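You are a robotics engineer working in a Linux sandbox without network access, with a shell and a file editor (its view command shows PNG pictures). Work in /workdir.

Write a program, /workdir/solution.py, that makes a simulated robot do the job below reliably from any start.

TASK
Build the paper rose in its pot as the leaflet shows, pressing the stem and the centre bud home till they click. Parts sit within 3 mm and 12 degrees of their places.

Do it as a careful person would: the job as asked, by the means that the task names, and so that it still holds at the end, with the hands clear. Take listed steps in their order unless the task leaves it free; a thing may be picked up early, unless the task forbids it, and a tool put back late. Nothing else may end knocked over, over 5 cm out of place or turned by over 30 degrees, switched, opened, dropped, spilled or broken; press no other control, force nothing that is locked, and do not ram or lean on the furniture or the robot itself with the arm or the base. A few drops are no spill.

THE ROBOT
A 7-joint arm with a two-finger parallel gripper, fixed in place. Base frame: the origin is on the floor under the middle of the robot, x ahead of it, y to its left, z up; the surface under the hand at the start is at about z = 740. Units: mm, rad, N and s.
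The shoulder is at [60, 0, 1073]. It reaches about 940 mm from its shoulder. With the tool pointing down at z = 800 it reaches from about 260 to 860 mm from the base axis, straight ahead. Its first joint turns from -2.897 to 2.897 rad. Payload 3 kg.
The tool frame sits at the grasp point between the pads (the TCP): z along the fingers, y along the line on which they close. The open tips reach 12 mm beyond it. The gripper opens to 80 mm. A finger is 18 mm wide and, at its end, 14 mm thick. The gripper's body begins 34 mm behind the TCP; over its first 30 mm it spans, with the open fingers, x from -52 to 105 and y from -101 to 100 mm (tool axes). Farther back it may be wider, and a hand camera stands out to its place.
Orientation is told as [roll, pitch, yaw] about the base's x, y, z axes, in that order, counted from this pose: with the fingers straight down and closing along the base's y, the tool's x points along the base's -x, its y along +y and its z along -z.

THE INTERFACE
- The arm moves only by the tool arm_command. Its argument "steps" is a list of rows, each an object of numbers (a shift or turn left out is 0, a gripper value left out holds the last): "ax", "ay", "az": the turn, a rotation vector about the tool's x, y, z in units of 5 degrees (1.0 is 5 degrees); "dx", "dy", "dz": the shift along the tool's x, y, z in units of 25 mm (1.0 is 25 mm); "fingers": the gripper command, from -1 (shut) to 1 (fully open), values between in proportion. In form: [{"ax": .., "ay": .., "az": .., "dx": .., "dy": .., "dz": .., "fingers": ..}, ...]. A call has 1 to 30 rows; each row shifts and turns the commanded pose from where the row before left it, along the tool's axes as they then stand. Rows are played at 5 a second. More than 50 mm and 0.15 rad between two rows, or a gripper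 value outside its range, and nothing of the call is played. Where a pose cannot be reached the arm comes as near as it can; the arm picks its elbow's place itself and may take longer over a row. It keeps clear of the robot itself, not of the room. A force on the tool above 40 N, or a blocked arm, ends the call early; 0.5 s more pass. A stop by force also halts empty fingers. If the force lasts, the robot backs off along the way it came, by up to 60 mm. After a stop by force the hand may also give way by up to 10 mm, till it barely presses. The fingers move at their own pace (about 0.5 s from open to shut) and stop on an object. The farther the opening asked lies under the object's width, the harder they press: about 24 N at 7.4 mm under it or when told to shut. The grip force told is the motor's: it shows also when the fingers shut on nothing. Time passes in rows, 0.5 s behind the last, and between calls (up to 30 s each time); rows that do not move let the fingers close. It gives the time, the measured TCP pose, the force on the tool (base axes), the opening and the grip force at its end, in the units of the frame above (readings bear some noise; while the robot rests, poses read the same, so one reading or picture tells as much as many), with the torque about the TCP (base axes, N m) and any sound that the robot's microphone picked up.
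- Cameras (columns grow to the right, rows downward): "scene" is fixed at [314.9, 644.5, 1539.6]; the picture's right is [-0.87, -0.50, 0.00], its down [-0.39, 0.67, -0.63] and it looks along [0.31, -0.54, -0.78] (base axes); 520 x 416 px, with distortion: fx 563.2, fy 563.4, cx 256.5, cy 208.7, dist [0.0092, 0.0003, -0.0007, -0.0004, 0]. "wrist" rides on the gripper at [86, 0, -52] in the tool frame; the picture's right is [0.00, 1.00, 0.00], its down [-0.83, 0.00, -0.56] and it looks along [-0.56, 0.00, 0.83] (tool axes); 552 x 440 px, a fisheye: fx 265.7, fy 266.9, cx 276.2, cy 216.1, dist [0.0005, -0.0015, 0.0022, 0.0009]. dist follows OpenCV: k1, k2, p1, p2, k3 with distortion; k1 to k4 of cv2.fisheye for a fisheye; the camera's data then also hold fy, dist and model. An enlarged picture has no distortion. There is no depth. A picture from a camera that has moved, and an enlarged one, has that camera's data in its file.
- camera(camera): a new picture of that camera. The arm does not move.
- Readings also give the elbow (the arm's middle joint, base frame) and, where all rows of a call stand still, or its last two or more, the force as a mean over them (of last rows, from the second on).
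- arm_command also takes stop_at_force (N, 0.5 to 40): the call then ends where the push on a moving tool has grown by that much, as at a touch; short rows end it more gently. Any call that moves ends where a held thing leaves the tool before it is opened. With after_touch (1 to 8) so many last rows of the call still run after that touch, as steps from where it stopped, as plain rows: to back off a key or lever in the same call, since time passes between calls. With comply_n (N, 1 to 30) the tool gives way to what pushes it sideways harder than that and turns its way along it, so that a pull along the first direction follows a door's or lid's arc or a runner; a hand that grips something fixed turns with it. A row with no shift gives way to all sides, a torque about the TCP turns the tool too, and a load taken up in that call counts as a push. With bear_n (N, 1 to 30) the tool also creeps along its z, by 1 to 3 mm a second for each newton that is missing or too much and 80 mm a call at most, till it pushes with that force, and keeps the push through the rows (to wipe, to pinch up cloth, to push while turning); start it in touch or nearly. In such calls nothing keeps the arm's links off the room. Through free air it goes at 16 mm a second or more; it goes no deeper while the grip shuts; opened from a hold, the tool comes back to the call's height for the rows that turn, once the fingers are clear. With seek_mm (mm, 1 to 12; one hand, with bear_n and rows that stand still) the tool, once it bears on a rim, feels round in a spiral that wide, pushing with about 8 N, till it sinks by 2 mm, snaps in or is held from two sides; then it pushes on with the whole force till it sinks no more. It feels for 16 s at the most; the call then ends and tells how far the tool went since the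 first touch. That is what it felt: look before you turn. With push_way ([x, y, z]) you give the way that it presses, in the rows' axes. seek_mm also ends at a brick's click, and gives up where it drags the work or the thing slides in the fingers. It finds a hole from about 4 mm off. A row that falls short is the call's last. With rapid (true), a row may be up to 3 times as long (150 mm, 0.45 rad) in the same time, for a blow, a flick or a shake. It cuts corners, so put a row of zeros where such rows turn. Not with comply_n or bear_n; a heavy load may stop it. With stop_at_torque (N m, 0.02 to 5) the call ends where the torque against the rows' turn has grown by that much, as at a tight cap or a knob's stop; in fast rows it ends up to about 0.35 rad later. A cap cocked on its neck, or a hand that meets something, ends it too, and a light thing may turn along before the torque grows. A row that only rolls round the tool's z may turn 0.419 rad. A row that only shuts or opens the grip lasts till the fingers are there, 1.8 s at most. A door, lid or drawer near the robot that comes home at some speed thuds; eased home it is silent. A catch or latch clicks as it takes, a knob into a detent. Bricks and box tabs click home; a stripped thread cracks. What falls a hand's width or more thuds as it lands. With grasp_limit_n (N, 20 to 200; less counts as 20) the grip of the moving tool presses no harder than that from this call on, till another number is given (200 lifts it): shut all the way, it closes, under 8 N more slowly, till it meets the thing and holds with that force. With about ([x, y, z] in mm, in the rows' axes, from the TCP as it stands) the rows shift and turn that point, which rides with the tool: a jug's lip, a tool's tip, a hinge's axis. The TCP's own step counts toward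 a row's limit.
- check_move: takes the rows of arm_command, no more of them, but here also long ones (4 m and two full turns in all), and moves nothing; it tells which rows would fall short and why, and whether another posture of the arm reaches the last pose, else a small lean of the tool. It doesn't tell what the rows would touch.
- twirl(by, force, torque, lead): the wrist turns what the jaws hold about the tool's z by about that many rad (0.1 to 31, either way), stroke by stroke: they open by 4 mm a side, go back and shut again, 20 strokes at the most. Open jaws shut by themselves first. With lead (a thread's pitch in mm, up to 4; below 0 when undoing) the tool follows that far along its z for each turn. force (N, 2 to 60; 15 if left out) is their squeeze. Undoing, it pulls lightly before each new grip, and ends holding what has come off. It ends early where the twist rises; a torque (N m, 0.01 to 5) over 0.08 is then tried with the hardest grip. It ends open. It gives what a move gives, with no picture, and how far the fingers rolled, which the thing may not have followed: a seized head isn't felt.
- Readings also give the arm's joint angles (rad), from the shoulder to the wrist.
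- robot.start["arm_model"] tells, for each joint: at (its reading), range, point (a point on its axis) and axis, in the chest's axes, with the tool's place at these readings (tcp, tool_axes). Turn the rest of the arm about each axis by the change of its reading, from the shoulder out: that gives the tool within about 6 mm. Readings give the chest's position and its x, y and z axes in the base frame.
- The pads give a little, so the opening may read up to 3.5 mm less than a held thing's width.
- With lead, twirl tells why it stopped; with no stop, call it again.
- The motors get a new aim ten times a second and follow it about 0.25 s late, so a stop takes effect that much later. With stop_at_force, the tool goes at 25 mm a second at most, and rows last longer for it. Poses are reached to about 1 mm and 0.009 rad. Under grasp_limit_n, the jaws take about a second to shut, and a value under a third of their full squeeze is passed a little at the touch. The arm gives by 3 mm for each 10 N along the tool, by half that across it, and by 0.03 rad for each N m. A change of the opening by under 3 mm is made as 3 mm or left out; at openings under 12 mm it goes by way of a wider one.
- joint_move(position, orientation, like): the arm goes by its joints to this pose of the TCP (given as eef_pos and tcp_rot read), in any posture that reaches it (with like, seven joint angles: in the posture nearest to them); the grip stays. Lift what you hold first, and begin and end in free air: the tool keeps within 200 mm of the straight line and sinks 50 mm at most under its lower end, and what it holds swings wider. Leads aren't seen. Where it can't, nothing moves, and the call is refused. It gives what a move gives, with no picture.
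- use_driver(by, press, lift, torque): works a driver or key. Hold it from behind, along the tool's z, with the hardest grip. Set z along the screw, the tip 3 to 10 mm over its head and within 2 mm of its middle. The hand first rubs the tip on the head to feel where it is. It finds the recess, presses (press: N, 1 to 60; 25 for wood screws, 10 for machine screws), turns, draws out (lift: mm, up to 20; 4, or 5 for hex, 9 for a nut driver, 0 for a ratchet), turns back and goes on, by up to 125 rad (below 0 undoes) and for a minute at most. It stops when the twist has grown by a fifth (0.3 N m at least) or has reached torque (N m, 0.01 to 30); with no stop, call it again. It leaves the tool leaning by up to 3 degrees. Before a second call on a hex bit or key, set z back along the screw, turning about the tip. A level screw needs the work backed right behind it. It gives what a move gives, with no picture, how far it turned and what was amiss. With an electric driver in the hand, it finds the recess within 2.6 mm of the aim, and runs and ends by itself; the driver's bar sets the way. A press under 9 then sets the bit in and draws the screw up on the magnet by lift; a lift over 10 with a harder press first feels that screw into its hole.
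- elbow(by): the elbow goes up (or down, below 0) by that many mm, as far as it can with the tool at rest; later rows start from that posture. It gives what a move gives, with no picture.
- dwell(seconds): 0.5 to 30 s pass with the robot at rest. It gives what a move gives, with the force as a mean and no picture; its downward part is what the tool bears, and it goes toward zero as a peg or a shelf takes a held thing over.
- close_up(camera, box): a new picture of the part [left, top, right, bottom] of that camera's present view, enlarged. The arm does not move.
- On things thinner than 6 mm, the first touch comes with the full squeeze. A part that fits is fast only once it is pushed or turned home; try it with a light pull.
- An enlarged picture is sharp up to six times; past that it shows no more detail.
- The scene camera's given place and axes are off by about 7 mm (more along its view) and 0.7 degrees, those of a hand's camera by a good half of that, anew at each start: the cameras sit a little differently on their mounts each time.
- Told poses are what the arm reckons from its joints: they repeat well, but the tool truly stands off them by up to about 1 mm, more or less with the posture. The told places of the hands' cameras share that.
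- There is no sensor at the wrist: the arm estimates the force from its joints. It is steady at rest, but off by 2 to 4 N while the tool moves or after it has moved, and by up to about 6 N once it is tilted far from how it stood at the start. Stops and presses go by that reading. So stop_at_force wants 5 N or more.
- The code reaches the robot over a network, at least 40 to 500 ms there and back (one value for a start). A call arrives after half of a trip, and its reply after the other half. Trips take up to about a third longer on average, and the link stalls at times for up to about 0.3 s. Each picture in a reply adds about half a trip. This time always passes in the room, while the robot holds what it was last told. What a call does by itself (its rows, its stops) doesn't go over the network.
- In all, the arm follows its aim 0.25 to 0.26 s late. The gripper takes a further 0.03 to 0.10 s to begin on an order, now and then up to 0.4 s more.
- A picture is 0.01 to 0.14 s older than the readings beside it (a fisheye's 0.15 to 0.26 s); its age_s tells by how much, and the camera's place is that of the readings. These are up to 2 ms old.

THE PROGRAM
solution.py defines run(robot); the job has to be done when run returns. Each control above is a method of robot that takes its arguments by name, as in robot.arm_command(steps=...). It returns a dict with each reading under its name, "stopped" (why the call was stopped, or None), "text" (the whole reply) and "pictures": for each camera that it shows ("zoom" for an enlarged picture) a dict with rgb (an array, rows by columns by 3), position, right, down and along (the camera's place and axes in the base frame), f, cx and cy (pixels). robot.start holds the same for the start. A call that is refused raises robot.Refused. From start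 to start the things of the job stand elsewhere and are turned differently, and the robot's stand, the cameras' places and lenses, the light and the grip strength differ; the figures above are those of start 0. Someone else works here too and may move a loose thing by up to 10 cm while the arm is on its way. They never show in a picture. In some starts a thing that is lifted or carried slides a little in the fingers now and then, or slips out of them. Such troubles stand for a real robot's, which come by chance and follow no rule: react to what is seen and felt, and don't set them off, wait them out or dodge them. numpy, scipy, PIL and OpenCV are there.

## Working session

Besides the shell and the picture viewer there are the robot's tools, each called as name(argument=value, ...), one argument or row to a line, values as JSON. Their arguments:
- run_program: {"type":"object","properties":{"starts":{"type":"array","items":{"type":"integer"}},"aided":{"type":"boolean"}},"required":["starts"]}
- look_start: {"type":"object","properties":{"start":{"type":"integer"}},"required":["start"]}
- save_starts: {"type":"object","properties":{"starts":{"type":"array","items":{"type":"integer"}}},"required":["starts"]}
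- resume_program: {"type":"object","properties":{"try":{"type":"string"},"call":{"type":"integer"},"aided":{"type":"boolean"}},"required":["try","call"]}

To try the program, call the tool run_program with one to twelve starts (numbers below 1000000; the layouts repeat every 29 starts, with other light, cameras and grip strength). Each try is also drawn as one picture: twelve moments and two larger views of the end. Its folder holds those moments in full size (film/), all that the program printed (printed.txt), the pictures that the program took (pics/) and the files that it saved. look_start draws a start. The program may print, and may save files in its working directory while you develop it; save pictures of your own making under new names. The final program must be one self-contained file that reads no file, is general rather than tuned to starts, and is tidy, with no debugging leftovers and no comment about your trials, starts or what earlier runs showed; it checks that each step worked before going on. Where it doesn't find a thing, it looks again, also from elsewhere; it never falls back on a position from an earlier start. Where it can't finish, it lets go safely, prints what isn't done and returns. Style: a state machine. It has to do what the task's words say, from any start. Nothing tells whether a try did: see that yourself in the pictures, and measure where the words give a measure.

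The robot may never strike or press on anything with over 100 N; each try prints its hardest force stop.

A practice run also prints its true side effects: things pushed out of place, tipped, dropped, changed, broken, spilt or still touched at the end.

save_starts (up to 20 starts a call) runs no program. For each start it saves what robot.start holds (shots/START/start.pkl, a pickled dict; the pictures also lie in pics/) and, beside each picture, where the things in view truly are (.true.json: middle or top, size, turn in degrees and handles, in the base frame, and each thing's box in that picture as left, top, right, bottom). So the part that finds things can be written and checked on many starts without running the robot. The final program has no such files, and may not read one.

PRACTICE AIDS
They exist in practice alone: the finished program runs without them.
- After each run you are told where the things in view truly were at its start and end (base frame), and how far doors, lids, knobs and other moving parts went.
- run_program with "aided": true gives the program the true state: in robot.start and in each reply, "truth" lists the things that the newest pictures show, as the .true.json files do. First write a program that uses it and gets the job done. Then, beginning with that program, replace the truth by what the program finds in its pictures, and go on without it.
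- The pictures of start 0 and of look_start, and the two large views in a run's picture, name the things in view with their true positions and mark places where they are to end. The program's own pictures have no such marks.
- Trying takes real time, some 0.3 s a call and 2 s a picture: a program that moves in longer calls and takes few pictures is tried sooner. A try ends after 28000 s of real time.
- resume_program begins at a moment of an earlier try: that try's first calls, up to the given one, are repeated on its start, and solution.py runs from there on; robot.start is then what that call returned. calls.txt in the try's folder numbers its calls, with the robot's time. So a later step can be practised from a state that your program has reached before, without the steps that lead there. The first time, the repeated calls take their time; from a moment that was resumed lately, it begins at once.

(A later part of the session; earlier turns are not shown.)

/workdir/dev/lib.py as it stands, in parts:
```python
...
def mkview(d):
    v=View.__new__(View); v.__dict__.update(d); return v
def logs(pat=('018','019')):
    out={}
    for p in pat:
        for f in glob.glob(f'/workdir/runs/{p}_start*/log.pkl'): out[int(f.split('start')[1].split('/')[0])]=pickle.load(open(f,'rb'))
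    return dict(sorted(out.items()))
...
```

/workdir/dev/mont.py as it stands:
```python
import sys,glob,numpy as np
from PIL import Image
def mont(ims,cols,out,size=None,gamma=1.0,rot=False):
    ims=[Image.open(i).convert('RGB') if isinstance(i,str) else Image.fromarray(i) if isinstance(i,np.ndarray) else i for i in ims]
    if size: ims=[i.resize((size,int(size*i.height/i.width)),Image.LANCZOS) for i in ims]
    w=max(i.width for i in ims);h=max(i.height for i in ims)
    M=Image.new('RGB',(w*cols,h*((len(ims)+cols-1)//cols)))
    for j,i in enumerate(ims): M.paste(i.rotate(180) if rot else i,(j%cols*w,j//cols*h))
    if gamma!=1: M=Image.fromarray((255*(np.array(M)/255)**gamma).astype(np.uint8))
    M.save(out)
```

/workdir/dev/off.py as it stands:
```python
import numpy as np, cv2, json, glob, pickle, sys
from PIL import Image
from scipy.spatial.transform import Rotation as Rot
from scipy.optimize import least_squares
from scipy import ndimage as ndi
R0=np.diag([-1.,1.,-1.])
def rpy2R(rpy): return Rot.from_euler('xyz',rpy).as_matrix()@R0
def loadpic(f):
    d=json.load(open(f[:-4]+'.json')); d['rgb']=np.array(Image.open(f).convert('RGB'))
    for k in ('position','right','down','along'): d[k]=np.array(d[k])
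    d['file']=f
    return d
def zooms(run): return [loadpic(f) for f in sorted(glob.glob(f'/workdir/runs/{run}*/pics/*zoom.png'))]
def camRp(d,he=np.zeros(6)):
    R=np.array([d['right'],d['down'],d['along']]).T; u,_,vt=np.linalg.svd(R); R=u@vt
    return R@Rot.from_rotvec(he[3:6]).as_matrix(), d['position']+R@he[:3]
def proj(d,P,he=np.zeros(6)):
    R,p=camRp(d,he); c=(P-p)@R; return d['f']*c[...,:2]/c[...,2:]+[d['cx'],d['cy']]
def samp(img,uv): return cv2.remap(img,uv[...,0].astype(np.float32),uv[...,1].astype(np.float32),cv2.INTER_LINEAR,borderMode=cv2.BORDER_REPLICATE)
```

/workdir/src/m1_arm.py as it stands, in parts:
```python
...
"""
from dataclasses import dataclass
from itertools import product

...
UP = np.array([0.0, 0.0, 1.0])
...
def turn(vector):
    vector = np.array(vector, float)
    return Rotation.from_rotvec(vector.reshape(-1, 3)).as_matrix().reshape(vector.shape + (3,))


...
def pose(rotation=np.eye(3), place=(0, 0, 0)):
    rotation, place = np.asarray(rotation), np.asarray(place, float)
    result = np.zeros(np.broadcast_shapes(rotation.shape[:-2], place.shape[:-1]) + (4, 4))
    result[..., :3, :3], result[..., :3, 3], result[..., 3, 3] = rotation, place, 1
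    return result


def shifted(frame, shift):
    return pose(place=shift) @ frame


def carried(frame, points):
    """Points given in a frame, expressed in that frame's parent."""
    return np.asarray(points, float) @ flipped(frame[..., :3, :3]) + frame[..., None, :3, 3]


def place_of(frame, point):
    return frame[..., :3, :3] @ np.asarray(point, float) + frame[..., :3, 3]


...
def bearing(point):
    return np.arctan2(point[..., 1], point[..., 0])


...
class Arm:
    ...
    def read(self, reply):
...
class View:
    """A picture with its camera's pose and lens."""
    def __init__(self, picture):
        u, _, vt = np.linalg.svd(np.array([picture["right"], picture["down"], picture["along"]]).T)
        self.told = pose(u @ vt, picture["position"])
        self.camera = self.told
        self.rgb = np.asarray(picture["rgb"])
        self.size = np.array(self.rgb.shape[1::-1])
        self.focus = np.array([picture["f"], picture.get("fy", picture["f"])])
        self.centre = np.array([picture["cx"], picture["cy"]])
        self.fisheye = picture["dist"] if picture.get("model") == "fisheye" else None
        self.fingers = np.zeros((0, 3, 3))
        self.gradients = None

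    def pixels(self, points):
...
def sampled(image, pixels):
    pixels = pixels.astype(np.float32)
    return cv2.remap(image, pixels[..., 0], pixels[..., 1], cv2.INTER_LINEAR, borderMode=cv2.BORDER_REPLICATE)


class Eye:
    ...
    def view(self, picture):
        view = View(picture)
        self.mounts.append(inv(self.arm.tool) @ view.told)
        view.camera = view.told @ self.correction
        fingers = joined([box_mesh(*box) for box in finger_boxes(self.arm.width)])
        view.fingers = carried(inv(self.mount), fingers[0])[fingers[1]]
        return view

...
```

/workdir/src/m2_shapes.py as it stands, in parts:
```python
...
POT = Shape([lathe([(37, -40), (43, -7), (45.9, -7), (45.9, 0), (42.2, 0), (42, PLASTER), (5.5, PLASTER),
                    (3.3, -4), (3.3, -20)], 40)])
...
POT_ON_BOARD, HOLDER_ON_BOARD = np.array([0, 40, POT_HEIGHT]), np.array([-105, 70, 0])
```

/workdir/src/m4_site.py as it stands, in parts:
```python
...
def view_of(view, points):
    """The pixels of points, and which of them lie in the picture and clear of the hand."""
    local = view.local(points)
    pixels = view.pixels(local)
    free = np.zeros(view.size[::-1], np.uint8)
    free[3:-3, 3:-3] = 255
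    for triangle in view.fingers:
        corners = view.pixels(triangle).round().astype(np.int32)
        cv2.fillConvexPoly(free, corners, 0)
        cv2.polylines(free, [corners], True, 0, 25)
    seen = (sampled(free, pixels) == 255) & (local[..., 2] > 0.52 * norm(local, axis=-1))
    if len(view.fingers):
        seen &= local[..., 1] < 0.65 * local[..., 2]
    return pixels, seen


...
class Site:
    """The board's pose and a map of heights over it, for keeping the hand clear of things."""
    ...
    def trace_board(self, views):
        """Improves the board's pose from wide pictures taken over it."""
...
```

```bash
cd /workdir; cat src/m5_plan.py; cat dev/lib.py; cat dev/d1.py
```

```text
# ---------------------------------------------------------------- ways and viewpoints

def tool_rotations(leans, yaws):
    """Tool rotations for every lean (level turn vector) and yaw."""
    return (turn(leans)[:, None] @ yawed(np.asarray(yaws)) @ HAND_DOWN).reshape(-1, 3, 3)


def outward_leans(point, degrees):
    """Leans that point the fingers away from the robot, or towards it if below 0."""
    return np.outer(rad(degrees), yawed(bearing(point)) @ [0, -1, 0])


class Pilot:
    """Takes the hand from place to place and to viewpoints without touching anything."""

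    def __init__(self, arm, eye, site):
        self.arm, self.eye, self.site = arm, eye, site
        self.load = np.zeros((0, 3))

    def points(self):
        return np.r_[hand_points(self.arm.width), self.load]

    def route(self, start, goal, room, points):
        """Waypoints of a clear way: straight, or else up, across and down. None if there is none."""
        level, ends = self.site.board[2, 3], np.stack([start, goal])
        least = min(room.gap(ends, points, room.tight).min(), 3) - 1
        top = ends[:, 2, 3].max()
        ways = [[start, goal]]
        for height, inward in ((top, 0), (top + 35, 0), (level + 190, 0), (level + 240, 0), (level + 240, 80),
                               (level + 330, 140)):
            over = shifted(ends, np.outer(np.maximum(height - ends[:, 2, 3], 0), UP))
            near = shifted(over, -inward * yawed(bearing(over[:, :3, 3]))[..., 0])
            ways.append([start, over[0], near[0], near[1], over[1], goal])
        for way in ways:
            legs = [between(a, b, 10) for a, b in zip(way, way[1:])]
            across = np.concatenate(legs[1:-1] or legs)
            path = np.concatenate(legs)
            if (room.gap(across, points, room.wide).min() > 10 and room.gap(path, points, room.tight).min() > least
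                    and np.isfinite(self.arm.strain(path[::3])).all()):
                return way[1:]
        return None

    def path(self, waypoints, step=36.0):
        """The rows' poses through the waypoints, with a pause at each corner."""
        legs = [np.r_[between(a, b, step), b[None]] for a, b in zip([self.arm.aim] + waypoints, waypoints)
                if not np.allclose(a, b, atol=1e-3)]
        return np.concatenate(legs or [self.arm.aim[None]])

    def travel(self, goal, room=None, then=()):
        """Goes to the goal if it, and the poses that are to follow, can be reached; tells whether it did."""
        way = self.route(self.arm.aim, goal, room or Room(self.site), self.points())
        if way is None or not self.arm.can_follow(self.path(way + list(then))):
            return False
        self.arm.follow(self.path(way, 30 if len(self.load) else 42))
        return True

    def viewpoints(self, target, rotations, rows, distances, columns):
        """Tool poses that put the target at those angles of the picture: one group for each choice of
        rotation, row and distance, and in it one pose for each column."""
        mount = self.eye.mount
        row, distance, column = np.meshgrid(rad(rows), distances, rad(columns), indexing="ij")
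        rays = np.stack([np.sin(column), np.cos(column) * np.sin(row), np.cos(column) * np.cos(row)], -1)
        in_tool = carried(mount, (rays * distance[..., None]).reshape(-1, 3))
        tools = pose(rotations[:, None], target - in_tool @ flipped(rotations))
        return tools.reshape(-1, len(columns), 4, 4)

    def look(self, target, radius, groups, steep=rad(70), above=None):
        """Takes pictures of the target from the best group of viewpoints; wide ones if there is no radius."""
        room, flat = Room(self.site), groups.reshape(-1, 4, 4)
        rays = (flat @ self.eye.mount)[:, :3, 3] - target
        elevation = np.arcsin(rays[:, 2] / norm(rays, axis=1))
        cost = (40 * abs(elevation - steep) + 10 * tool_tilt(flat) + 0.08 * norm(rays, axis=1)
                + 5 * abs(tool_coordinates(flat)[:, 6] - tool_coordinates(self.arm.aim)[6]))
        cost += np.where(room.gap(flat, self.points(), room.wide) > 8, 0, np.inf)
        if above is not None:
            cost += 60 * self.hidden(room, target, rays, radius, above)
        clear = np.isfinite(cost)
        cost[clear] += self.arm.strain(flat[clear])
        cost = cost.reshape(len(groups), -1).mean(1)
        for index in np.argsort(cost)[:6]:
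            views = []
            for tool in sorted(groups[index], key=lambda frame: norm(frame[:3, 3] - self.arm.aim[:3, 3])):
                if np.isinf(cost[index]) or not self.travel(tool, room):
                    break
                views.append(self.eye.zoom(target, radius) if radius else self.eye.wide())
            else:
                return views
        raise Setback("no viewpoint is in reach")

    def hidden(self, room, target, rays, radius, above):
        """The share of a disc round the target that things taller than `above` hide along each ray."""
        disc = target + np.r_[[[0, 0, 0]], yawed(np.arange(6) * np.pi / 3)[..., 0] * radius * 0.5]
        points = disc[:, None] + rays[:, None, None] * np.linspace(0.02, 0.9, 50)[:, None]
        local = carried(inv(self.site.board), points)
        tops = room.tight[self.site.cells(local)]
        return ((tops > local[..., 2]) & (tops > above - self.site.board[2, 3])).any(2).mean(1)

    def overview(self, x, y):
        """A wide picture from high over that place of the board."""
        target = place_of(self.site.board, (x, y, 0))
        yaw = bearing(self.site.board[:3, 1])
        rotations = tool_rotations(outward_leans(target, [-15, -8, 0, 10, 20]), [yaw])
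        return self.look(target, None, self.viewpoints(target, rotations, [-15], [350], [0]), rad(90))[0]

    def look_twice(self, target, radius, turned=0.0):
        """Two enlarged pictures of a thing on the table from either side of it."""
        yaws = bearing(target) + turned + rad([0, 45, -45, 90, -90, 135, 180])
        rotations = tool_rotations(outward_leans(target, [0, 15, 30]), yaws)
        groups = self.viewpoints(target, rotations, [-20, -8], [160, 200, 250], [-22, 22])
        return self.look(target, radius, groups, above=target[2] + 25)
import sys,pickle,json,time,glob,os
for _f in sorted(glob.glob('/workdir/src/m[1-6]*.py')): exec(compile(open(_f).read(),_f,'exec'))
from mont import mont
np.set_printoptions(suppress=True,linewidth=200)
def mkview(d):
    v=View.__new__(View); v.__dict__.update(d); return v
def logs(pat=('018','019')):
    out={}
    for p in pat:
        for f in glob.glob(f'/workdir/runs/{p}_start*/log.pkl'): out[int(f.split('start')[1].split('/')[0])]=pickle.load(open(f,'rb'))
    return dict(sorted(out.items()))
TN={'stem':'rose stem','calyx':'green calyx'}
def tname(p): return TN.get(p.name,p.name)
class Plot:
    def __init__(s,x0,x1,y0,y1,n=700):
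        s.r=(x0,x1,y0,y1); s.n=n; s.im=np.full((n,n,3),255,np.uint8)
        for v in np.arange(-4,4,.25):
            a=s.px(v,v); c=(150,150,150) if v%1==0 else (225,225,225)
            cv2.line(s.im,(a[0],0),(a[0],n),c); cv2.line(s.im,(0,a[1]),(n,a[1]),c); cv2.putText(s.im,'%g'%v,(a[0],n-4),0,.35,(0,0,0)); cv2.putText(s.im,'%g'%v,(0,a[1]),0,.35,(0,0,0))
    def px(s,x,y): x0,x1,y0,y1=s.r; return int((x-x0)/(x1-x0)*s.n),int((y1-y)/(y1-y0)*s.n)
    def dots(s,q,c,r=3):
        for x,y in np.reshape(q,(-1,2)): cv2.circle(s.im,s.px(x,y),r,c,-1)
COL=dict(zip([p.name for p in PARTS],[(0,0,0),(0,120,0),(0,255,0),(150,150,150),(230,190,0),(255,150,180),(220,0,200),(110,0,0),(255,0,0)]))


import pickle, time
def run(robot):
    T={}
    class Spy:
        def __getattr__(s,n):
            a=getattr(robot,n)
            if n in('start','Refused'): return a
            def f(**k):
                r=a(**k)
                if n in('camera','close_up'):
                    for t in r.get('truth',[]): T[t['name']]=t
                return r
            return f
    for t in robot.start['truth']: T[t['name']]=t
    arm=Arm(Spy()); eye=Eye(arm); log={}
    def keep(tag,views): log[tag]=[dict(v.__dict__) for v in views]
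    board=board_from_afar([View(robot.start['pictures']['scene'])],749)
    site=Site(board); pilot=Pilot(arm,eye,site); log['board0']=board
    keep('over',[pilot.overview(x,-60) for x in sorted((-220,0,220),key=lambda x:norm(place_of(board,(x,0,0))-arm.tool[:3,3]))])
    st=np.array(T['rose stem']['centre']); R=board[:3,:3]
    site=Site(pose(R,st*[1,1,0]+749*UP-R@HOLDER_ON_BOARD)); pilot.site=site; log['board']=site.board
    names={'stem':'rose stem','calyx':'green calyx'}
    for p in PARTS:
        t=T.get(names.get(p.name,p.name))
        if t: site.loose[p.name]=(p,pose(yawed(rad(t['yaw'])),np.array(t['centre'])-p.shape.middle))
    pot=site.pot[:3,3]
    try:
        for k,turned in enumerate((0,90)):
            rot=tool_rotations(outward_leans(pot,[0,10]),[bearing(pot)+rad(turned)])
            keep('pot%d'%k,pilot.look(pot,62,pilot.viewpoints(pot,rot,[-12],[190],[-25,25])))
        rot=tool_rotations(outward_leans(pot,[0,10]),[bearing(pot)])
        keep('pot2',pilot.look(pot,62,pilot.viewpoints(pot,rot,[-12],[340],[0])))
        pilot.overview(0,-250) if False else None
        pilot.travel(pose(rot[0],place_of(site.board,(0,-330,130))))
        for w in (80,20):
            arm.set_opening(w); arm.settle(); keep('fingers%d'%w,[eye.zoom(arm.tool[:3,3],w/2+24)]); log['w%d'%w]=(arm.width,arm.tool.copy())
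        arm.set_opening(80)
    except Setback as e: print('pot',e)
    for p in PARTS:
        t=T.get(names.get(p.name,p.name))
        if not t: print('missing',p.name); continue
        t0=time.process_time()
        try: keep(p.name,pilot.look_twice(np.array(t['centre']),p.shape.radius+12))
        except Setback as e: print(p.name,e)
    log['truth']=T; log['mount']=eye.mount
    pickle.dump(log,open('log.pkl','wb'))
```

```bash
cd /workdir; cat dev/vis0.py; cat dev/cal1.py; cat dev/mont.py; cat dev/t_sur.py
```

```text
# prototype: meshes, contour points, edge search
from off import *
def grid(P,wrap=False):
    a,b=P.shape[:2]; i,j=np.meshgrid(np.arange(a-1),np.arange(b if wrap else b-1),indexing='ij'); k=(j+1)%b
    q=np.stack([i*b+j,i*b+k,(i+1)*b+k,(i+1)*b+j],-1).reshape(-1,4)
    return P.reshape(-1,3),np.r_[q[:,[0,1,2]],q[:,[0,2,3]]]
def lathe(prof,n=20):
    a=np.arange(n)*2*np.pi/n; r,z=np.array(prof,float).T
    return grid(np.stack([np.outer(r,np.cos(a)),np.outer(r,np.sin(a)),np.outer(z,np.ones(n))],-1),True)
def join(ms):
    off=np.cumsum([0]+[len(v) for v,f in ms]); return np.concatenate([v for v,f in ms]),np.concatenate([f+o for (v,f),o in zip(ms,off)])
def Rz(a): c,s=np.cos(a),np.sin(a); return np.array([[c,-s,0],[s,c,0],[0,0,1]])
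def five(m): return [(m[0]@Rz(k*2*np.pi/5).T,m[1]) for k in range(5)]
def topo(F):
    d={}
    for i,f in enumerate(F):
        for a,b in ((0,1),(1,2),(2,0)): d.setdefault((min(f[a],f[b]),max(f[a],f[b])),[]).append(i)
    return np.array(list(d)),np.array([(v[0],v[-1]) for v in d.values()])
def depth_at(uv,tri,iz):
    a,b,c=tri[:,0],tri[:,1],tri[:,2]; e1=b-a; e2=c-a; det=e1[:,0]*e2[:,1]-e1[:,1]*e2[:,0]; det=np.where(abs(det)<1e-9,1e-9,det)
    dx=uv[:,None,0]-a[:,0]; dy=uv[:,None,1]-a[:,1]
    s=(dx*e2[:,1]-dy*e2[:,0])/det; t=(dy*e1[:,0]-dx*e1[:,1])/det
    z=np.where((s>=0)&(t>=0)&(s+t<=1),iz[:,0]+s*(iz[:,1]-iz[:,0])+t*(iz[:,2]-iz[:,0]),1e-9).max(1)
    return 1/z
def contour(V,F,E,EF,R,p,d,spacing=9):
    C=(V-p)@R; U=d['f']*C[:,:2]/C[:,2:]+[d['cx'],d['cy']]
    N=np.cross(C[F[:,1]]-C[F[:,0]],C[F[:,2]]-C[F[:,0]]); N/=np.linalg.norm(N,axis=1)[:,None]+1e-12; front=(N*C[F[:,0]]).sum(1)>0
    crease=(N[EF[:,0]]*N[EF[:,1]]).sum(1)<0.5
    sel=np.where((EF[:,0]==EF[:,1])|(front[EF[:,0]]!=front[EF[:,1]])|crease)[0]
    L=np.linalg.norm(U[E[sel,0]]-U[E[sel,1]],axis=1); cum=np.r_[0,np.cumsum(L)]; s=np.arange(spacing/2,cum[-1],spacing); k=np.searchsorted(cum,s)-1
    t=(s-cum[k])/L[k]; e=E[sel[k]]
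    c=C[e[:,0]]*(1-t[:,None])+C[e[:,1]]*t[:,None]; u=d['f']*c[:,:2]/c[:,2:]+[d['cx'],d['cy']]
    T=U[e[:,1]]-U[e[:,0]]; n=np.c_[T[:,1],-T[:,0]]/L[k][:,None]
    tri=U[F]; iz=1/C[F][:,:,2]; za=depth_at(u+n*1.2,tri,iz); zb=depth_at(u-n*1.2,tri,iz)
    n*=np.where(za>=zb,1,-1)[:,None]; far=np.maximum(za,zb); near=np.minimum(za,zb)
    outer=far>1e8; ok=(near>c[:,2]-1.2)|(far>c[:,2]+1.5)&(near>c[:,2]-4)
    ok&=outer|(far>c[:,2]+3)|crease[sel[k]]
    h,w=d['rgb'].shape[:2]; ok&=(u>6).all(1)&(u<[w-6,h-6]).all(1)
    return e[ok],t[ok],u[ok],n[ok],outer[ok]
def feat(d):
    if 'feat' not in d: d['feat']=cv2.GaussianBlur(d['rgb'].astype(np.float32),(0,0),0.8)
    return d['feat']
MIX=np.array([[1/3,1/3,1/3],[1.3,-1.3,0],[-.65,-.65,1.3]]).T
def search(d,u,n,w,sig):
    s=np.arange(-w,w+.01,.5); t=np.c_[-n[:,1],n[:,0]]; f=feat(d)
    pr=sum(samp(f,u[:,None]+n[:,None]*s[None,:,None]+t[:,None]*k) for k in (-3,-1.5,0,1.5,3))/5
    dp=ndi.gaussian_filter1d(pr,2,axis=1,order=1)*2
    g=np.linalg.norm(dp@MIX,axis=2); gl=np.linalg.norm((dp/(ndi.gaussian_filter1d(pr,4,axis=1)+12))@MIX,axis=2)
    pk=(g>=np.roll(g,1,1))&(g>np.roll(g,-1,1)); pk[:,[0,-1]]=False
    st=gl/(gl+.04); sc=st**2*pk*np.exp(-s**2/2/sig**2); k=sc.argmax(1).clip(1,len(s)-2); i=np.arange(len(u))
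    a,b,c=g[i,k-1],g[i,k],g[i,k+1]; off=s[k]+.25*(a-c)/np.minimum(a-2*b+c,-1e-9)
    return off.clip(-w,w),st[i,k]**2*pk[i,k]
def shapefit(meshf,x0,prior,Z,he,pose0,sched=(14,10,7,5,4,3,2.5,2,2),out=None,free=(0,1,3)):
    """pose: x,y,z,yaw (+ base rotation); per view a camera shift"""
    nx=len(x0); V,F=meshf(x0); E,EF=topo(F); base=pose0[4] if len(pose0)>4 else np.eye(3)
    x=np.r_[x0,pose0[:4],np.zeros(3*len(Z))]; xp=x.copy(); pw=np.r_[prior,[2,2,.3,.03],np.ones(3*len(Z))*.5]
    cams=[camRp(d,he) for d in Z]
    def world(x): return meshf(x[:nx])[0]@(Rz(x[nx+3])@base).T+x[nx:nx+3]
    for sig in sched:
        W=world(x); obs=[]
        for j,d in enumerate(Z):
            R,p=cams[j]; e,t,u,n,o=contour(W,F,E,EF,R,p+x[nx+4+3*j:nx+7+3*j],d)
            off,wt=search(d,u,n,2.5*sig+1,sig); obs.append((e,t,u+n*off[:,None],n,np.sqrt(wt)*np.where(o,1,.6),o))
        def res(x):
            W=world(x); r=[]
            for j,(d,(e,t,q,n,wt,o)) in enumerate(zip(Z,obs)):
                R,p=cams[j]; c=(W[e[:,0]]*(1-t[:,None])+W[e[:,1]]*t[:,None]-p-x[nx+4+3*j:nx+7+3*j])@R
                r.append(((d['f']*c[:,:2]/c[:,2:]+[d['cx'],d['cy']]-q)*n).sum(1)*c[:,2]/d['f'])
            return np.concatenate(r)
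        wt=np.concatenate([o[4] for o in obs]); r0=res(x); J=np.array([(res(x+1e-4*np.eye(len(x))[i])-r0)/1e-4 for i in range(len(x))]).T
        dx=np.zeros(len(x)); sc=sig*.06
        for it in range(8):
            r=r0+J@dx; w2=wt**2/(1+(r/sc)**2)/.35**2
            dx=np.linalg.solve(J.T@(J*w2[:,None])+np.diag(1/pw**2),-J.T@(w2*r0)-(x-xp)/pw**2)
        x=x+dx
    r=res(x); print('med |r| mm',np.median(abs(r[wt>.3])).round(3),'p80',np.percentile(abs(r[wt>.3]),80).round(3),'pose',x[nx:nx+3].round(2),np.degrees(x[nx+3]).round(1),'shift rms',x[nx+4:].std().round(2))
    ims=[]; W=world(x)
    for j,d in enumerate(Z):
        R,p=cams[j]; e,t,u,n,o=contour(W,F,E,EF,R,p+x[nx+4+3*j:nx+7+3*j],d,6)
        im=(255*(d['rgb']/255)**.7).astype(np.uint8)
        for a,b in zip(u,o): cv2.circle(im,tuple(np.round(a*8).astype(int)),12,(0,255,255) if b else (255,255,0),-1,cv2.LINE_AA,3)
        ims.append(im)
    return x[:nx],ims
from off import *
def cal(Z,c0,verbose=True):
    a=np.linspace(0,2*np.pi,120,endpoint=False); ring=np.c_[np.cos(a),np.sin(a),0*a]
    def model(x,d):
        c=x[6:9]; R,p=camRp(d,x[:6]); 
        near=(ring@(p-c))>x[9]
        return c+ring*x[9]-np.outer(~near,[0,0,x[10]])
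    x=np.r_[np.zeros(6),c0,42.5,2]
    for it,w in enumerate((40,15,6,6)):
        obs=[]
        for d in Z:
            im=cv2.GaussianBlur(d['rgb'].astype(np.float32),(0,0),1.0); g=(im[...,2]+3)/(im[...,1]+3)
            u=proj(d,model(x,d),x[:6]); t=np.roll(u,-1,0)-np.roll(u,1,0); n=np.c_[t[:,1],-t[:,0]]; n/=np.linalg.norm(n,axis=1)[:,None]
            n*=np.sign(((u-u.mean(0))*n).sum(1))[:,None]
            s=np.arange(-w,w+.01,.25); pr=samp(g if it<2 else im[...,2].copy(),u[:,None]+n[:,None]*s[None,:,None])
            if it<2: 
                th=np.median(g[int(u[:,1].mean())+40:int(u[:,1].mean())+80,int(u[:,0].mean())-30:int(u[:,0].mean())+30])+0.17
                k=(pr>th).argmax(1)
            else:
                lo=pr[:,:4].mean(1,keepdims=True); hi=pr.max(1,keepdims=True)
                pr=samp(g,u[:,None]+n[:,None]*s[None,:,None]); k=ndi.gaussian_filter1d(pr,2,axis=1,order=1).argmax(1)
            obs.append((u+n*s[k][:,None],n))
        def res(x): return np.concatenate([((proj(d,model(x,d),x[:6])-o)*n).sum(1)*np.linalg.norm(d['position']-x[6:9])/d['f'] for d,(o,n) in zip(Z,obs)])
        x=least_squares(res,x,loss='soft_l1',f_scale=.3,x_scale=[1,1,1,.005,.005,.005,1,1,1,1,1]).x
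    print('he',x[:3].round(2),np.degrees(x[3:6]).round(3),'pot',x[6:].round(2))
    r=res(x).reshape(len(Z),-1)
    if verbose:
      for ri,(o,n) in zip(r,obs):
        Am=np.c_[n,np.ones(len(n))]; b=np.linalg.lstsq(Am,ri,rcond=None)[0]; print(b.round(2),(ri-Am@b).std().round(3))
    return x
if __name__=='__main__':
    x0=cal(zooms('007'),[657,190,799]); x1=cal(zooms('008')[:10],[578.2,493.4,799])
    pickle.dump({0:x0[:6],1:x1[:6]},open('he.pkl','wb'))
import sys,glob,numpy as np
from PIL import Image
def mont(ims,cols,out,size=None,gamma=1.0,rot=False):
    ims=[Image.open(i).convert('RGB') if isinstance(i,str) else Image.fromarray(i) if isinstance(i,np.ndarray) else i for i in ims]
    if size: ims=[i.resize((size,int(size*i.height/i.width)),Image.LANCZOS) for i in ims]
    w=max(i.width for i in ims);h=max(i.height for i in ims)
    M=Image.new('RGB',(w*cols,h*((len(ims)+cols-1)//cols)))
    for j,i in enumerate(ims): M.paste(i.rotate(180) if rot else i,(j%cols*w,j//cols*h))
    if gamma!=1: M=Image.fromarray((255*(np.array(M)/255)**gamma).astype(np.uint8))
    M.save(out)
from lib import *
from scipy.optimize import linear_sum_assignment
ims=[]
for s,L in logs().items():
    views=[mkview(d) for d in L['over']]; site=Site(L['board0']); t0=time.time()
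    site.trace_board(views); blobs=site.survey(views)
    parts=PARTS[1:]; C=np.array([[b.mismatch(p) for b in blobs] for p in parts]); r,c=linear_sum_assignment(C)
    o=[]
    for i,j in zip(r,c):
        p=parts[i]; b=blobs[j]; t=L['truth'][tname(p)]; e=norm((b.place-t['centre'])[:2]); others=np.delete(C[i],j).min()
        o.append('%s %.1f/%.1f e%d%s'%(p.name[:2],C[i,j],others,e,'!!!' if e>15 else '')+(' %s %s d%.1f'%(b.size.round(),np.round(b.hue,2),b.doubt) if C[i,j]>2.5 else ''))
        site.loose[p]=pose(yawed(b.heading)@site.board[:3,:3],b.place-p.shape.middle)
    site.map_clutter(); lf=L['truth']['rose leaflet']
    print(s,(inv(L['board'])@site.board)[:2,3].round(),site.leaflet.round().tolist(),site.on_board(lf['centre']).round()[:2],len(blobs),round(time.time()-t0,1),' | '.join(o))
    h=site.heights(); im=cv2.applyColorMap(np.clip(np.sqrt(h+9)*20,0,255).astype(np.uint8),cv2.COLORMAP_TURBO)[...,::-1]; im=im.copy(); im[~site.known]//=2
    ims.append(np.ascontiguousarray(im[::-1][60:400]))
mont(ims[:12],3,'../pics/a.png',size=640)
```

View /workdir/start0/pics/000_scene.png

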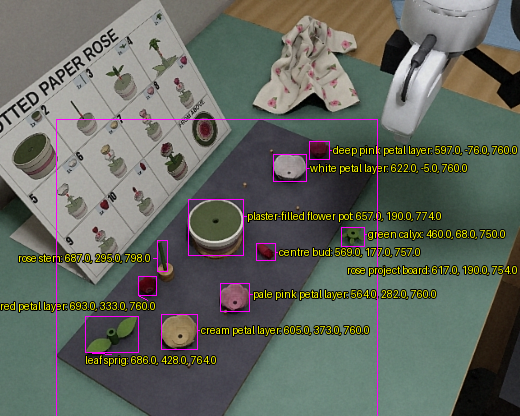

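```bash
cd /workdir; cat > src/m3_fit.py <<'EOF'


# ---------------------------------------------------------------- fitting shapes to enlarged pictures

CONTRASTS = np.array([[1 / 3, 1 / 3, 1 / 3], [1.3, -1.3, 0], [-0.65, -0.65, 1.3]], np.float32).T


def depths(view, pixels, triangles):
    """The depth of the first of the triangles (camera frame) at each pixel; huge where there is none."""
    rays = np.c_[(pixels - view.centre) / view.focus, np.ones(len(pixels))]
    duals = np.cross(np.roll(triangles, -1, 1), np.roll(triangles, -2, 1))
    duals /= (duals[:, 0] * triangles[:, 0]).sum(1)[:, None, None] + 1e-9
    a, b, c = rays @ duals.transpose(1, 2, 0)
    return 1 / np.where((a >= 0) & (b >= 0) & (c >= 0), a + b + c, 0).max(1, initial=1e-9)


class Outline:
    """Points on the edges that a shape shows in a view: their places, pixels, normals and weights."""

    def __init__(self, shape, frame, view, spacing=9):
        seen_from = inv(view.camera) @ frame
        corners = carried(seen_from, shape.corners)
        facing = (shape.normals @ seen_from[:3, :3].T * corners[shape.triangles[:, 0]]).sum(1) > 0
        one, other = shape.sides.T
        chosen = np.flatnonzero(((one == other) | (facing[one] != facing[other]) | shape.creased) & shape.clean)
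        ends = view.pixels(corners)[shape.edges[chosen]]
        runs = ends[:, 1] - ends[:, 0]
        marks = np.r_[0, np.cumsum(norm(runs, axis=1))]
        steps = np.linspace(0, len(chosen), int(min(marks[-1] / spacing, 900)) + 2)
        steps = np.interp(steps * marks[-1] / len(chosen), marks, np.arange(len(marks)))[1:-1]
        index = steps.astype(int)
        start, end = corners[shape.edges[chosen[index]]].transpose(1, 0, 2)
        local = start + (end - start) * (steps - index)[:, None]
        pixels, depth = view.pixels(local), local[:, 2]
        normals = runs[index] @ [[0, -1], [1, 0]] / norm(runs[index], axis=1, keepdims=True)

        far, near = -np.sort([-depths(view, pixels + side * normals, corners[shape.triangles])
                              for side in (1.2, -1.2)], 0)
        keep = (near > depth - 1.2) | ((far > depth + 1.5) & (near > depth - 4))
        keep &= (far > depth + 3) | shape.creased[chosen[index]]
        keep &= ((pixels > 6) & (pixels < view.size - 6)).all(1) & (depth > 10)
        for side in (4, -4):
            keep &= depths(view, pixels + side * normals, view.blockers) > depth
        self.local, self.pixels, self.normals = local[keep], pixels[keep], normals[keep]
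        self.weights = np.where(far[keep] > 1e8, 1, 0.36)
        self.scale = view.focus[0] / max(place_of(seen_from, shape.middle)[2], 10)

    def best_shift(self, view, reach):
        """The shift in pixels, up to `reach` mm, that lays the outline best on the picture's edges."""
        n = int(reach * self.scale / 2) + 1
        maps = np.pad(view.edge_maps, ((0, 0), (n, n), (n, n)))
        ways = np.round(bearing(self.normals) * 8 / np.pi).astype(int) % 8
        votes = np.zeros((2 * n + 1, 2 * n + 1))
        for way, (x, y), weight in zip(ways, np.round(self.pixels / 2).astype(int), self.weights):
            votes += weight * maps[way, y:y + 2 * n + 1, x:x + 2 * n + 1]
        shifts = np.stack(np.meshgrid(*[np.arange(-n, n + 1)] * 2), -1).reshape(-1, 2)
        return 2.0 * shifts[np.argmax(votes.ravel() * (1 - 0.15 * (shifts ** 2).sum(1) / n ** 2))]

    def nearest_edges(self, view, spread):
        """How far along its normal each point finds an edge (pixels), and how sure that is (0 to 1)."""
        offsets = np.arange(-2.5 * spread - 1, 2.5 * spread + 1.1, 0.5)
        lines = self.pixels[:, None] + self.normals[:, None] * offsets[:, None]
        along = self.normals[:, None] @ [[0, 1], [-1, 0]]
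        profile = sum(sampled(view.smooth, lines + k * along) for k in (-3, -1.5, 0, 1.5, 3)) / 5
        slope = 2 * ndimage.gaussian_filter1d(profile, 2, axis=1, order=1)
        steep = norm(slope @ CONTRASTS, axis=2)
        contrast = norm(slope / (ndimage.gaussian_filter1d(profile, 4, axis=1) + 12) @ CONTRASTS, axis=2)
        peak = (steep[:, 1:-1] >= steep[:, :-2]) & (steep[:, 1:-1] > steep[:, 2:])
        sure = peak * (contrast / (contrast + 0.04))[:, 1:-1] ** 2
        i, k = np.arange(len(sure)), (sure * np.exp(-0.5 * (offsets[1:-1] / spread) ** 2)).argmax(1)
        a, b, c = steep[i, k], steep[i, k + 1], steep[i, k + 2]
        return offsets[k + 1] + np.clip(0.25 * (a - c) / np.minimum(a - 2 * b + c, -1e-9), -0.5, 0.5), sure[i, k]


class Fit:
    """The pose of a shape that best explains the edges in some views.

    `doubt` tells how far the first guess may be off: three shifts of the point at height `pivot` on
    the shape's axis, then three turns, in the axes in which the cameras' poses are given. With
    `mount_doubt` the camera's place on the hand is corrected too. `quality` is the share of the
    outline that lies on edges, in the worst view.
    """

    def __init__(self, shape, guess, views, doubt, pivot=None, reach=4.0, mount_doubt=(1e-6,) * 6,
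                 spreads=(8, 6, 4, 3, 2, 2)):
        self.shape, self.guess, self.views = shape, guess, views
        self.pivot = place_of(guess, shape.middle if pivot is None else pivot * UP)
        self.doubt = np.r_[doubt, mount_doubt, np.full(3 * len(views), 0.25 if len(views) > 1 else 1e-6)]
        self.change = np.zeros(len(self.doubt))
        self.quality = 0.0
        for spread in (None,) * bool(reach) + tuple(spreads):
            if not self.improve(spread, reach):
                self.quality = 0.0
                break

    @property
    def frame(self):
        rotation = turn(self.change[3:6])
        return pose(rotation, self.pivot + self.change[:3] - rotation @ self.pivot) @ self.guess

    @property
    def correction(self):
        return pose(turn(self.change[9:12]), self.change[6:9])

    def improve(self, spread, reach):
        """One round of finding edges and moving the shape to them; False if too little of it shows."""
        rows, errors, weights, shares = [], [], [], []
        for number, view in enumerate(self.views):
            own = slice(12 + 3 * number, 15 + 3 * number)
            view = view.moved_to(shifted(view.camera @ self.correction, self.change[own]))
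            outline = Outline(self.shape, self.frame, view)
            if len(outline.weights) < 12:
                return False
            if spread:
                offsets, sure = outline.nearest_edges(view, spread)
            else:
                offsets, sure = outline.normals @ outline.best_shift(view, reach), 1
            local, normals = outline.local, outline.normals
            slopes = np.c_[normals, -(normals * local[:, :2]).sum(1) / local[:, 2]]
            outer = slopes @ view.camera[:3, :3].T
            levers = carried(view.camera, local) - self.pivot - self.change[:3]
            row = np.zeros((len(local), len(self.doubt)))
            row[:, :12] = np.c_[outer, np.cross(levers, outer), -slopes, -np.cross(local, slopes)]
            row[:, own] = -outer
            rows.append(row)
            errors.append(offsets * local[:, 2] / view.focus[0])
            weights.append(outline.weights * sure)
            on_edge = np.minimum(sure / 0.3, 1) * np.exp(-0.5 * (errors[-1] / 0.35) ** 2)
            shares.append(np.average(on_edge, weights=outline.weights))
        self.quality = min(shares)
        rows, errors, weights = np.concatenate(rows), np.concatenate(errors), np.concatenate(weights) / 0.4 ** 2
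        step = np.zeros(len(self.doubt))
        for _ in range(6):
            trust = weights / (1 + ((errors - rows @ step) / (0.07 * (spread or 100))) ** 2)
            normal = rows.T @ (rows * trust[:, None]) + np.diag(self.doubt ** -2)
            step = np.linalg.solve(normal, rows.T @ (trust * errors) - self.change / self.doubt ** 2)
        self.change = self.change + step
        return True
EOF
python - <<'EOF'
import re
p='/workdir/src/m1_arm.py'; s=open(p).read()
s=s.replace("""        self.fingers = np.zeros((0, 3, 3))
        self.gradients = None
""","""        self.blockers = np.zeros((0, 3, 3))

    @cached_property
    def smooth(self):
        return cv2.GaussianBlur(self.rgb.astype(np.float32), (0, 0), 0.8)

    @cached_property
    def edge_maps(self):
        \"\"\"The strength of edges in eight directions, at half the picture's size.\"\"\"
        small = cv2.pyrDown(self.smooth)
        level = cv2.GaussianBlur(small, (0, 0), 2) + 12
        down, right = [slope / level @ CONTRASTS for slope in np.gradient(small, axis=(0, 1))]
        contrast = np.array([norm(right * np.cos(way) + down * np.sin(way), axis=-1)
                             for way in np.arange(8) * np.pi / 8])
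        return ndimage.gaussian_filter((contrast / (contrast + 0.06)) ** 2, (0, 0.7, 0.7))

    def moved_to(self, camera):
        \"\"\"The same picture, taken as seen from that pose.\"\"\"
        view = copy(self)
        view.camera = camera
        return view
""")
s=s.replace("view.fingers = carried","view.blockers = carried")
s=s.replace("from dataclasses import dataclass\n","from copy import copy\nfrom dataclasses import dataclass\nfrom functools import cached_property\n")
open(p,'w').write(s)
p='/workdir/src/m4_site.py'; s=open(p).read(); s=s.replace("view.fingers","view.blockers"); open(p,'w').write(s)
p='/workdir/dev/lib.py'; s=open(p).read()
s=s.replace("v=View.__new__(View); v.__dict__.update(d); return v","v=View.__new__(View); v.__dict__.update(d)\n    if 'fingers' in d: v.blockers=d['fingers']\n    return v")
s+='''
def drawn(shape,frame,view,gamma=.7):
    o=Outline(shape,frame,view,7); im=(255*(view.rgb/255)**gamma).astype(np.uint8)
    for a,b in zip(o.pixels,o.weights): cv2.circle(im,tuple(np.round(a*8).astype(int)),10,(0,255,255) if b>.5 else (255,255,0),-1,cv2.LINE_AA,3)
    return im
def label(im,t):
    cv2.putText(im,t,(6,26),0,.9,(255,255,255),2); return im
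'''
open(p,'w').write(s)
EOF
cat > dev/t_cal.py <<'EOF'
from lib import *
ims=[];H={}
for s,L in logs().items():
    site=Site(L['board0']); site.trace_board([mkview(d) for d in L['over']])
    views=[mkview(d) for k in('pot0','pot1','pot2') for d in L.get(k,[])]
    t0=time.time()
    f=Fit(POT,site.pot,views,[8,8,.3,1e-3,1e-3,1e-4],0,14,[3,3,3,.006,.006,.006],(12,8,6,4,3,2,2))
    tp=place_of(L['board'],POT_ON_BOARD)
    print(s,len(views),'q%.2f'%f.quality,(f.frame[:3,3]-tp).round(1),(f.frame[:3,3]-L['truth']['plaster-filled flower pot']['centre']).round(1),f.change[6:9].round(2),np.degrees(f.change[9:12]).round(2),f.change[12:].std().round(2),round(time.time()-t0,1))
    H[s]=f.correction
    v=views[0]; ims.append(label(drawn(POT,f.frame,v.moved_to(v.camera@f.correction)),str(s)))
pickle.dump(H,open('corr.pkl','wb'))
mont(ims[:6],3,'../pics/a.png',size=550)
EOF
cd dev; python t_cal.py; python - <<'EOF'
import glob,json
for f in sorted(glob.glob('/workdir/shots/*/pics/*scene*.true.json')):
    d=json.load(open(f)); d=d if isinstance(d,list) else d.get('things',d)
    print(f.split('/')[3],[t['centre'][2] for t in d if 'pot' in t['name']],end=' ')
EOF
```

```text
0 5 q0.65 [ 0.2 -0.1  0.1] [ 0.2 -0.1 25.1] [ 1.87 -1.24  4.94] [-0.2  -0.02 -0.2 ] 0.12 1.0
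1 5 q0.65 [0.2 0.8 0. ] [ 0.2  0.4 25. ] [ 1.93 -4.08 -0.16] [ 0.08  0.2  -0.19] 0.15 0.9
2 5 q0.26 [-1.3  1.4  0. ] [-1.2  2.  25. ] [-1.98  2.32  6.28] [ 0.25 -0.04  0.26] 0.16 0.9
4 5 q0.67 [ 0.6  0.6 -0. ] [ 0.6  0.6 25. ] [ 1.09  1.4  -1.13] [-0.19 -0.12 -0.44] 0.1 0.9
5 5 q0.67 [ 1.  -0.3  0. ] [ 1.  -0.3 25. ] [-3.75 -2.67 -0.26] [-0.18  0.11  0.11] 0.15 0.9
8 5 q0.67 [-0.5  1.3 -0. ] [-0.4  0.8 25. ] [-3.16  1.46 -0.52] [ 0.06 -0.09  0.11] 0.17 0.9
10 5 q0.66 [ 0.1 -0.9  0. ] [ 0.1 -0.9 25. ] [ 1.18 -1.85  0.23] [ 0.08 -0.04 -0.23] 0.16 0.9
11 5 q0.67 [ 0.4 -0.  -0. ] [ 0.4 -0.  25. ] [ 0.36  0.22 -1.79] [-0.03 -0.24  0.05] 0.15 0.9
12 5 q0.34 [-0.7  1.1  0.1] [-0.7  1.1 25.1] [1.41 0.   5.91] [-0.22 -0.47  0.48] 0.11 0.9
16 5 q0.68 [-0.2 -0.2 -0. ] [-0.2  0.3 25. ] [-2.35 -2.04 -2.02] [-0.21 -0.38 -0.31] 0.15 0.7
18 5 q0.65 [-0.5  0.5  0.1] [-0.5  0.5 25.1] [0.58 1.75 9.97] [-0.22 -0.15 -0.38] 0.13 0.7
19 2 q0.69 [-2.4 -3.1  0. ] [-2.4 -2.5 25. ] [-0.11 -2.92  3.89] [-0.14 -0.03 -0.09] 0.09 0.3
26 2 q0.68 [0.7 1.2 0. ] [ 0.7  0.7 25. ] [-0.05 -0.77  0.98] [ 0.28 -0.05 -0.28] 0.11 0.3
28 5 q0.68 [-0.2 -0.6 -0. ] [-0.2 -0.1 25. ] [ 0.3   1.78 -4.86] [-0.11  0.07 -0.05] 0.16 0.7
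0 [774.0] 1 [] 10 [774.0] 11 [] 12 [] 13 [] 14 [] 15 [] 16 [774.0] 17 [774.0] 18 [] 19 [] 2 [] 20 [774.0] 21 [] 22 [] 23 [] 24 [] 25 [] 26 [] 27 [774.0] 28 [774.0] 3 [] 4 [774.0] 5 [] 6 [] 7 [] 8 [774.0] 9 [] 
```

View /workdir/pics/a.png

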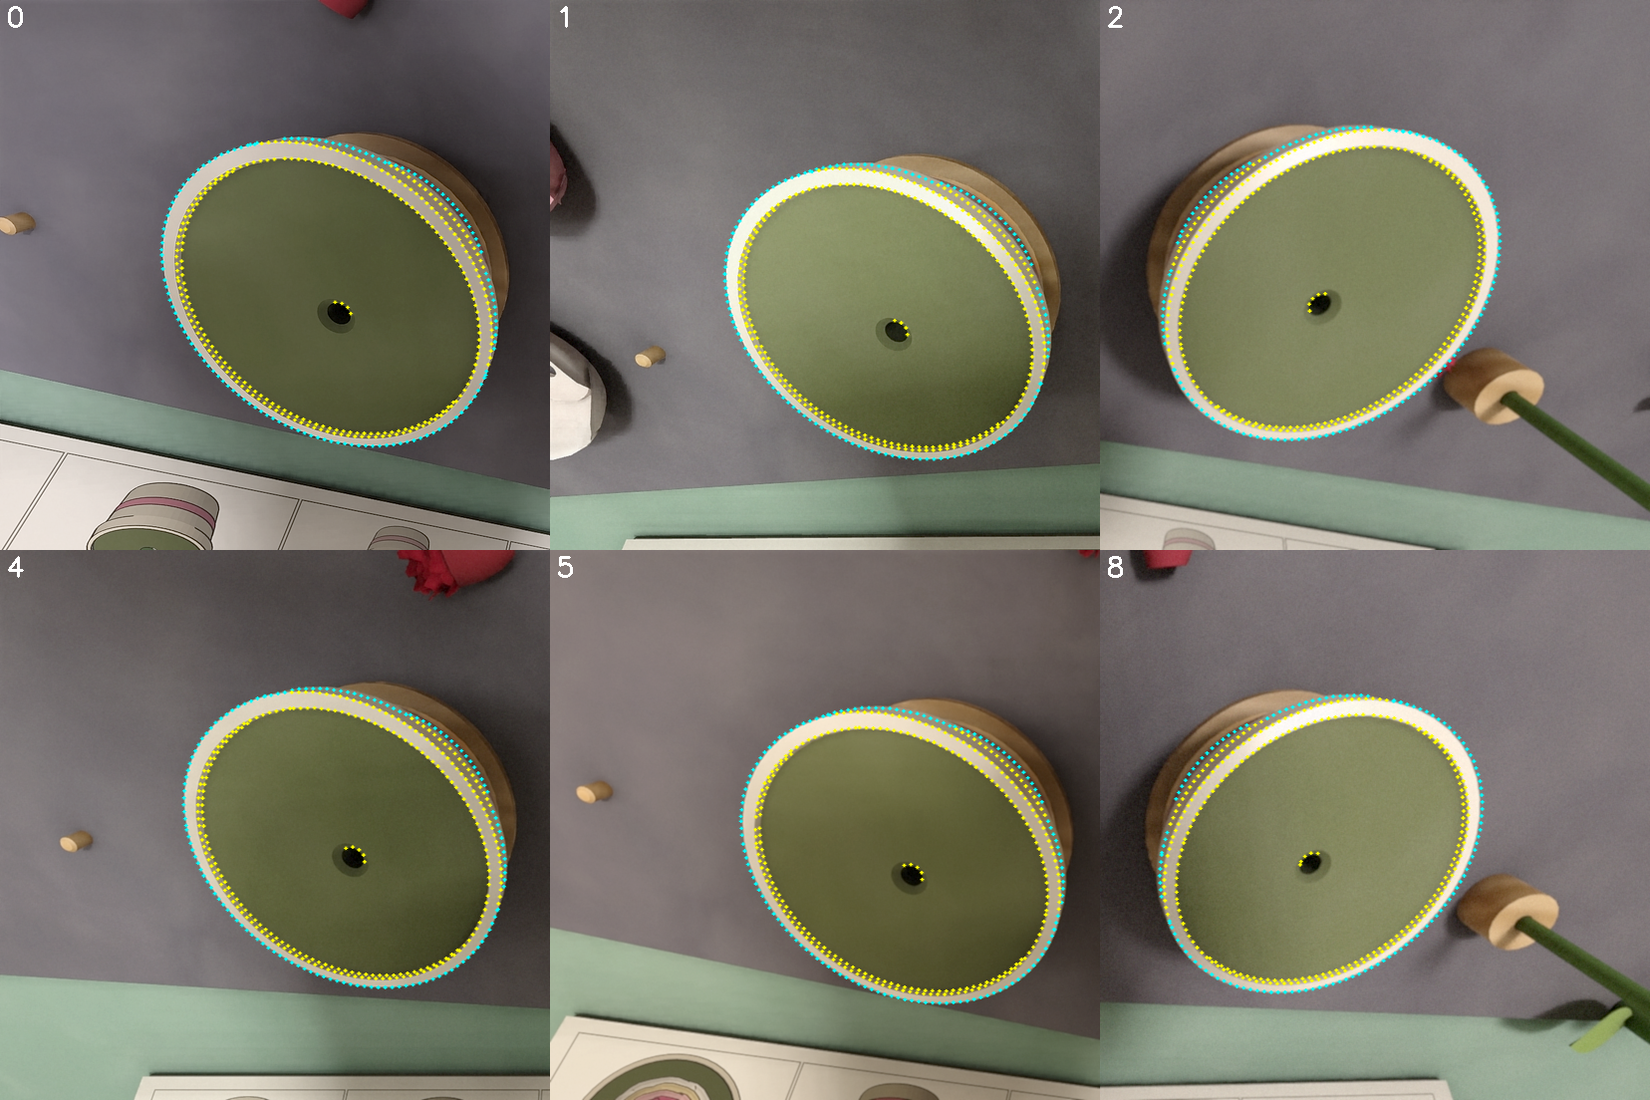

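```bash
cd /workdir/dev; cat > t_cal2.py <<'EOF'
from lib import *
ims=[];A=logs()
for s in (2,12):
    L=A[s]
    site=Site(L['board0']); site.trace_board([mkview(d) for d in L['over']])
    views=[mkview(d) for k in('pot0','pot1','pot2') for d in L.get(k,[])]
    f=Fit(POT,site.pot,views,[8,8,.3,1e-3,1e-3,1e-4],0,14,[3,3,3,.006,.006,.006],(12,8,6,4,3,2,2))
    print(site.pot[:3,3],f.frame[:3,3])
    for v in views: ims.append(label(drawn(POT,f.frame,v.moved_to(v.camera@f.correction)),str(s)))
mont(ims,5,'../pics/a.png',size=390)
EOF
python t_cal2.py
```

```text
[431.12279964 634.39610307 799.        ] [434.76151675 635.97798336 799.04271763]
[802. 142. 799.] [806.33376129 141.05966168 799.05327218]
```

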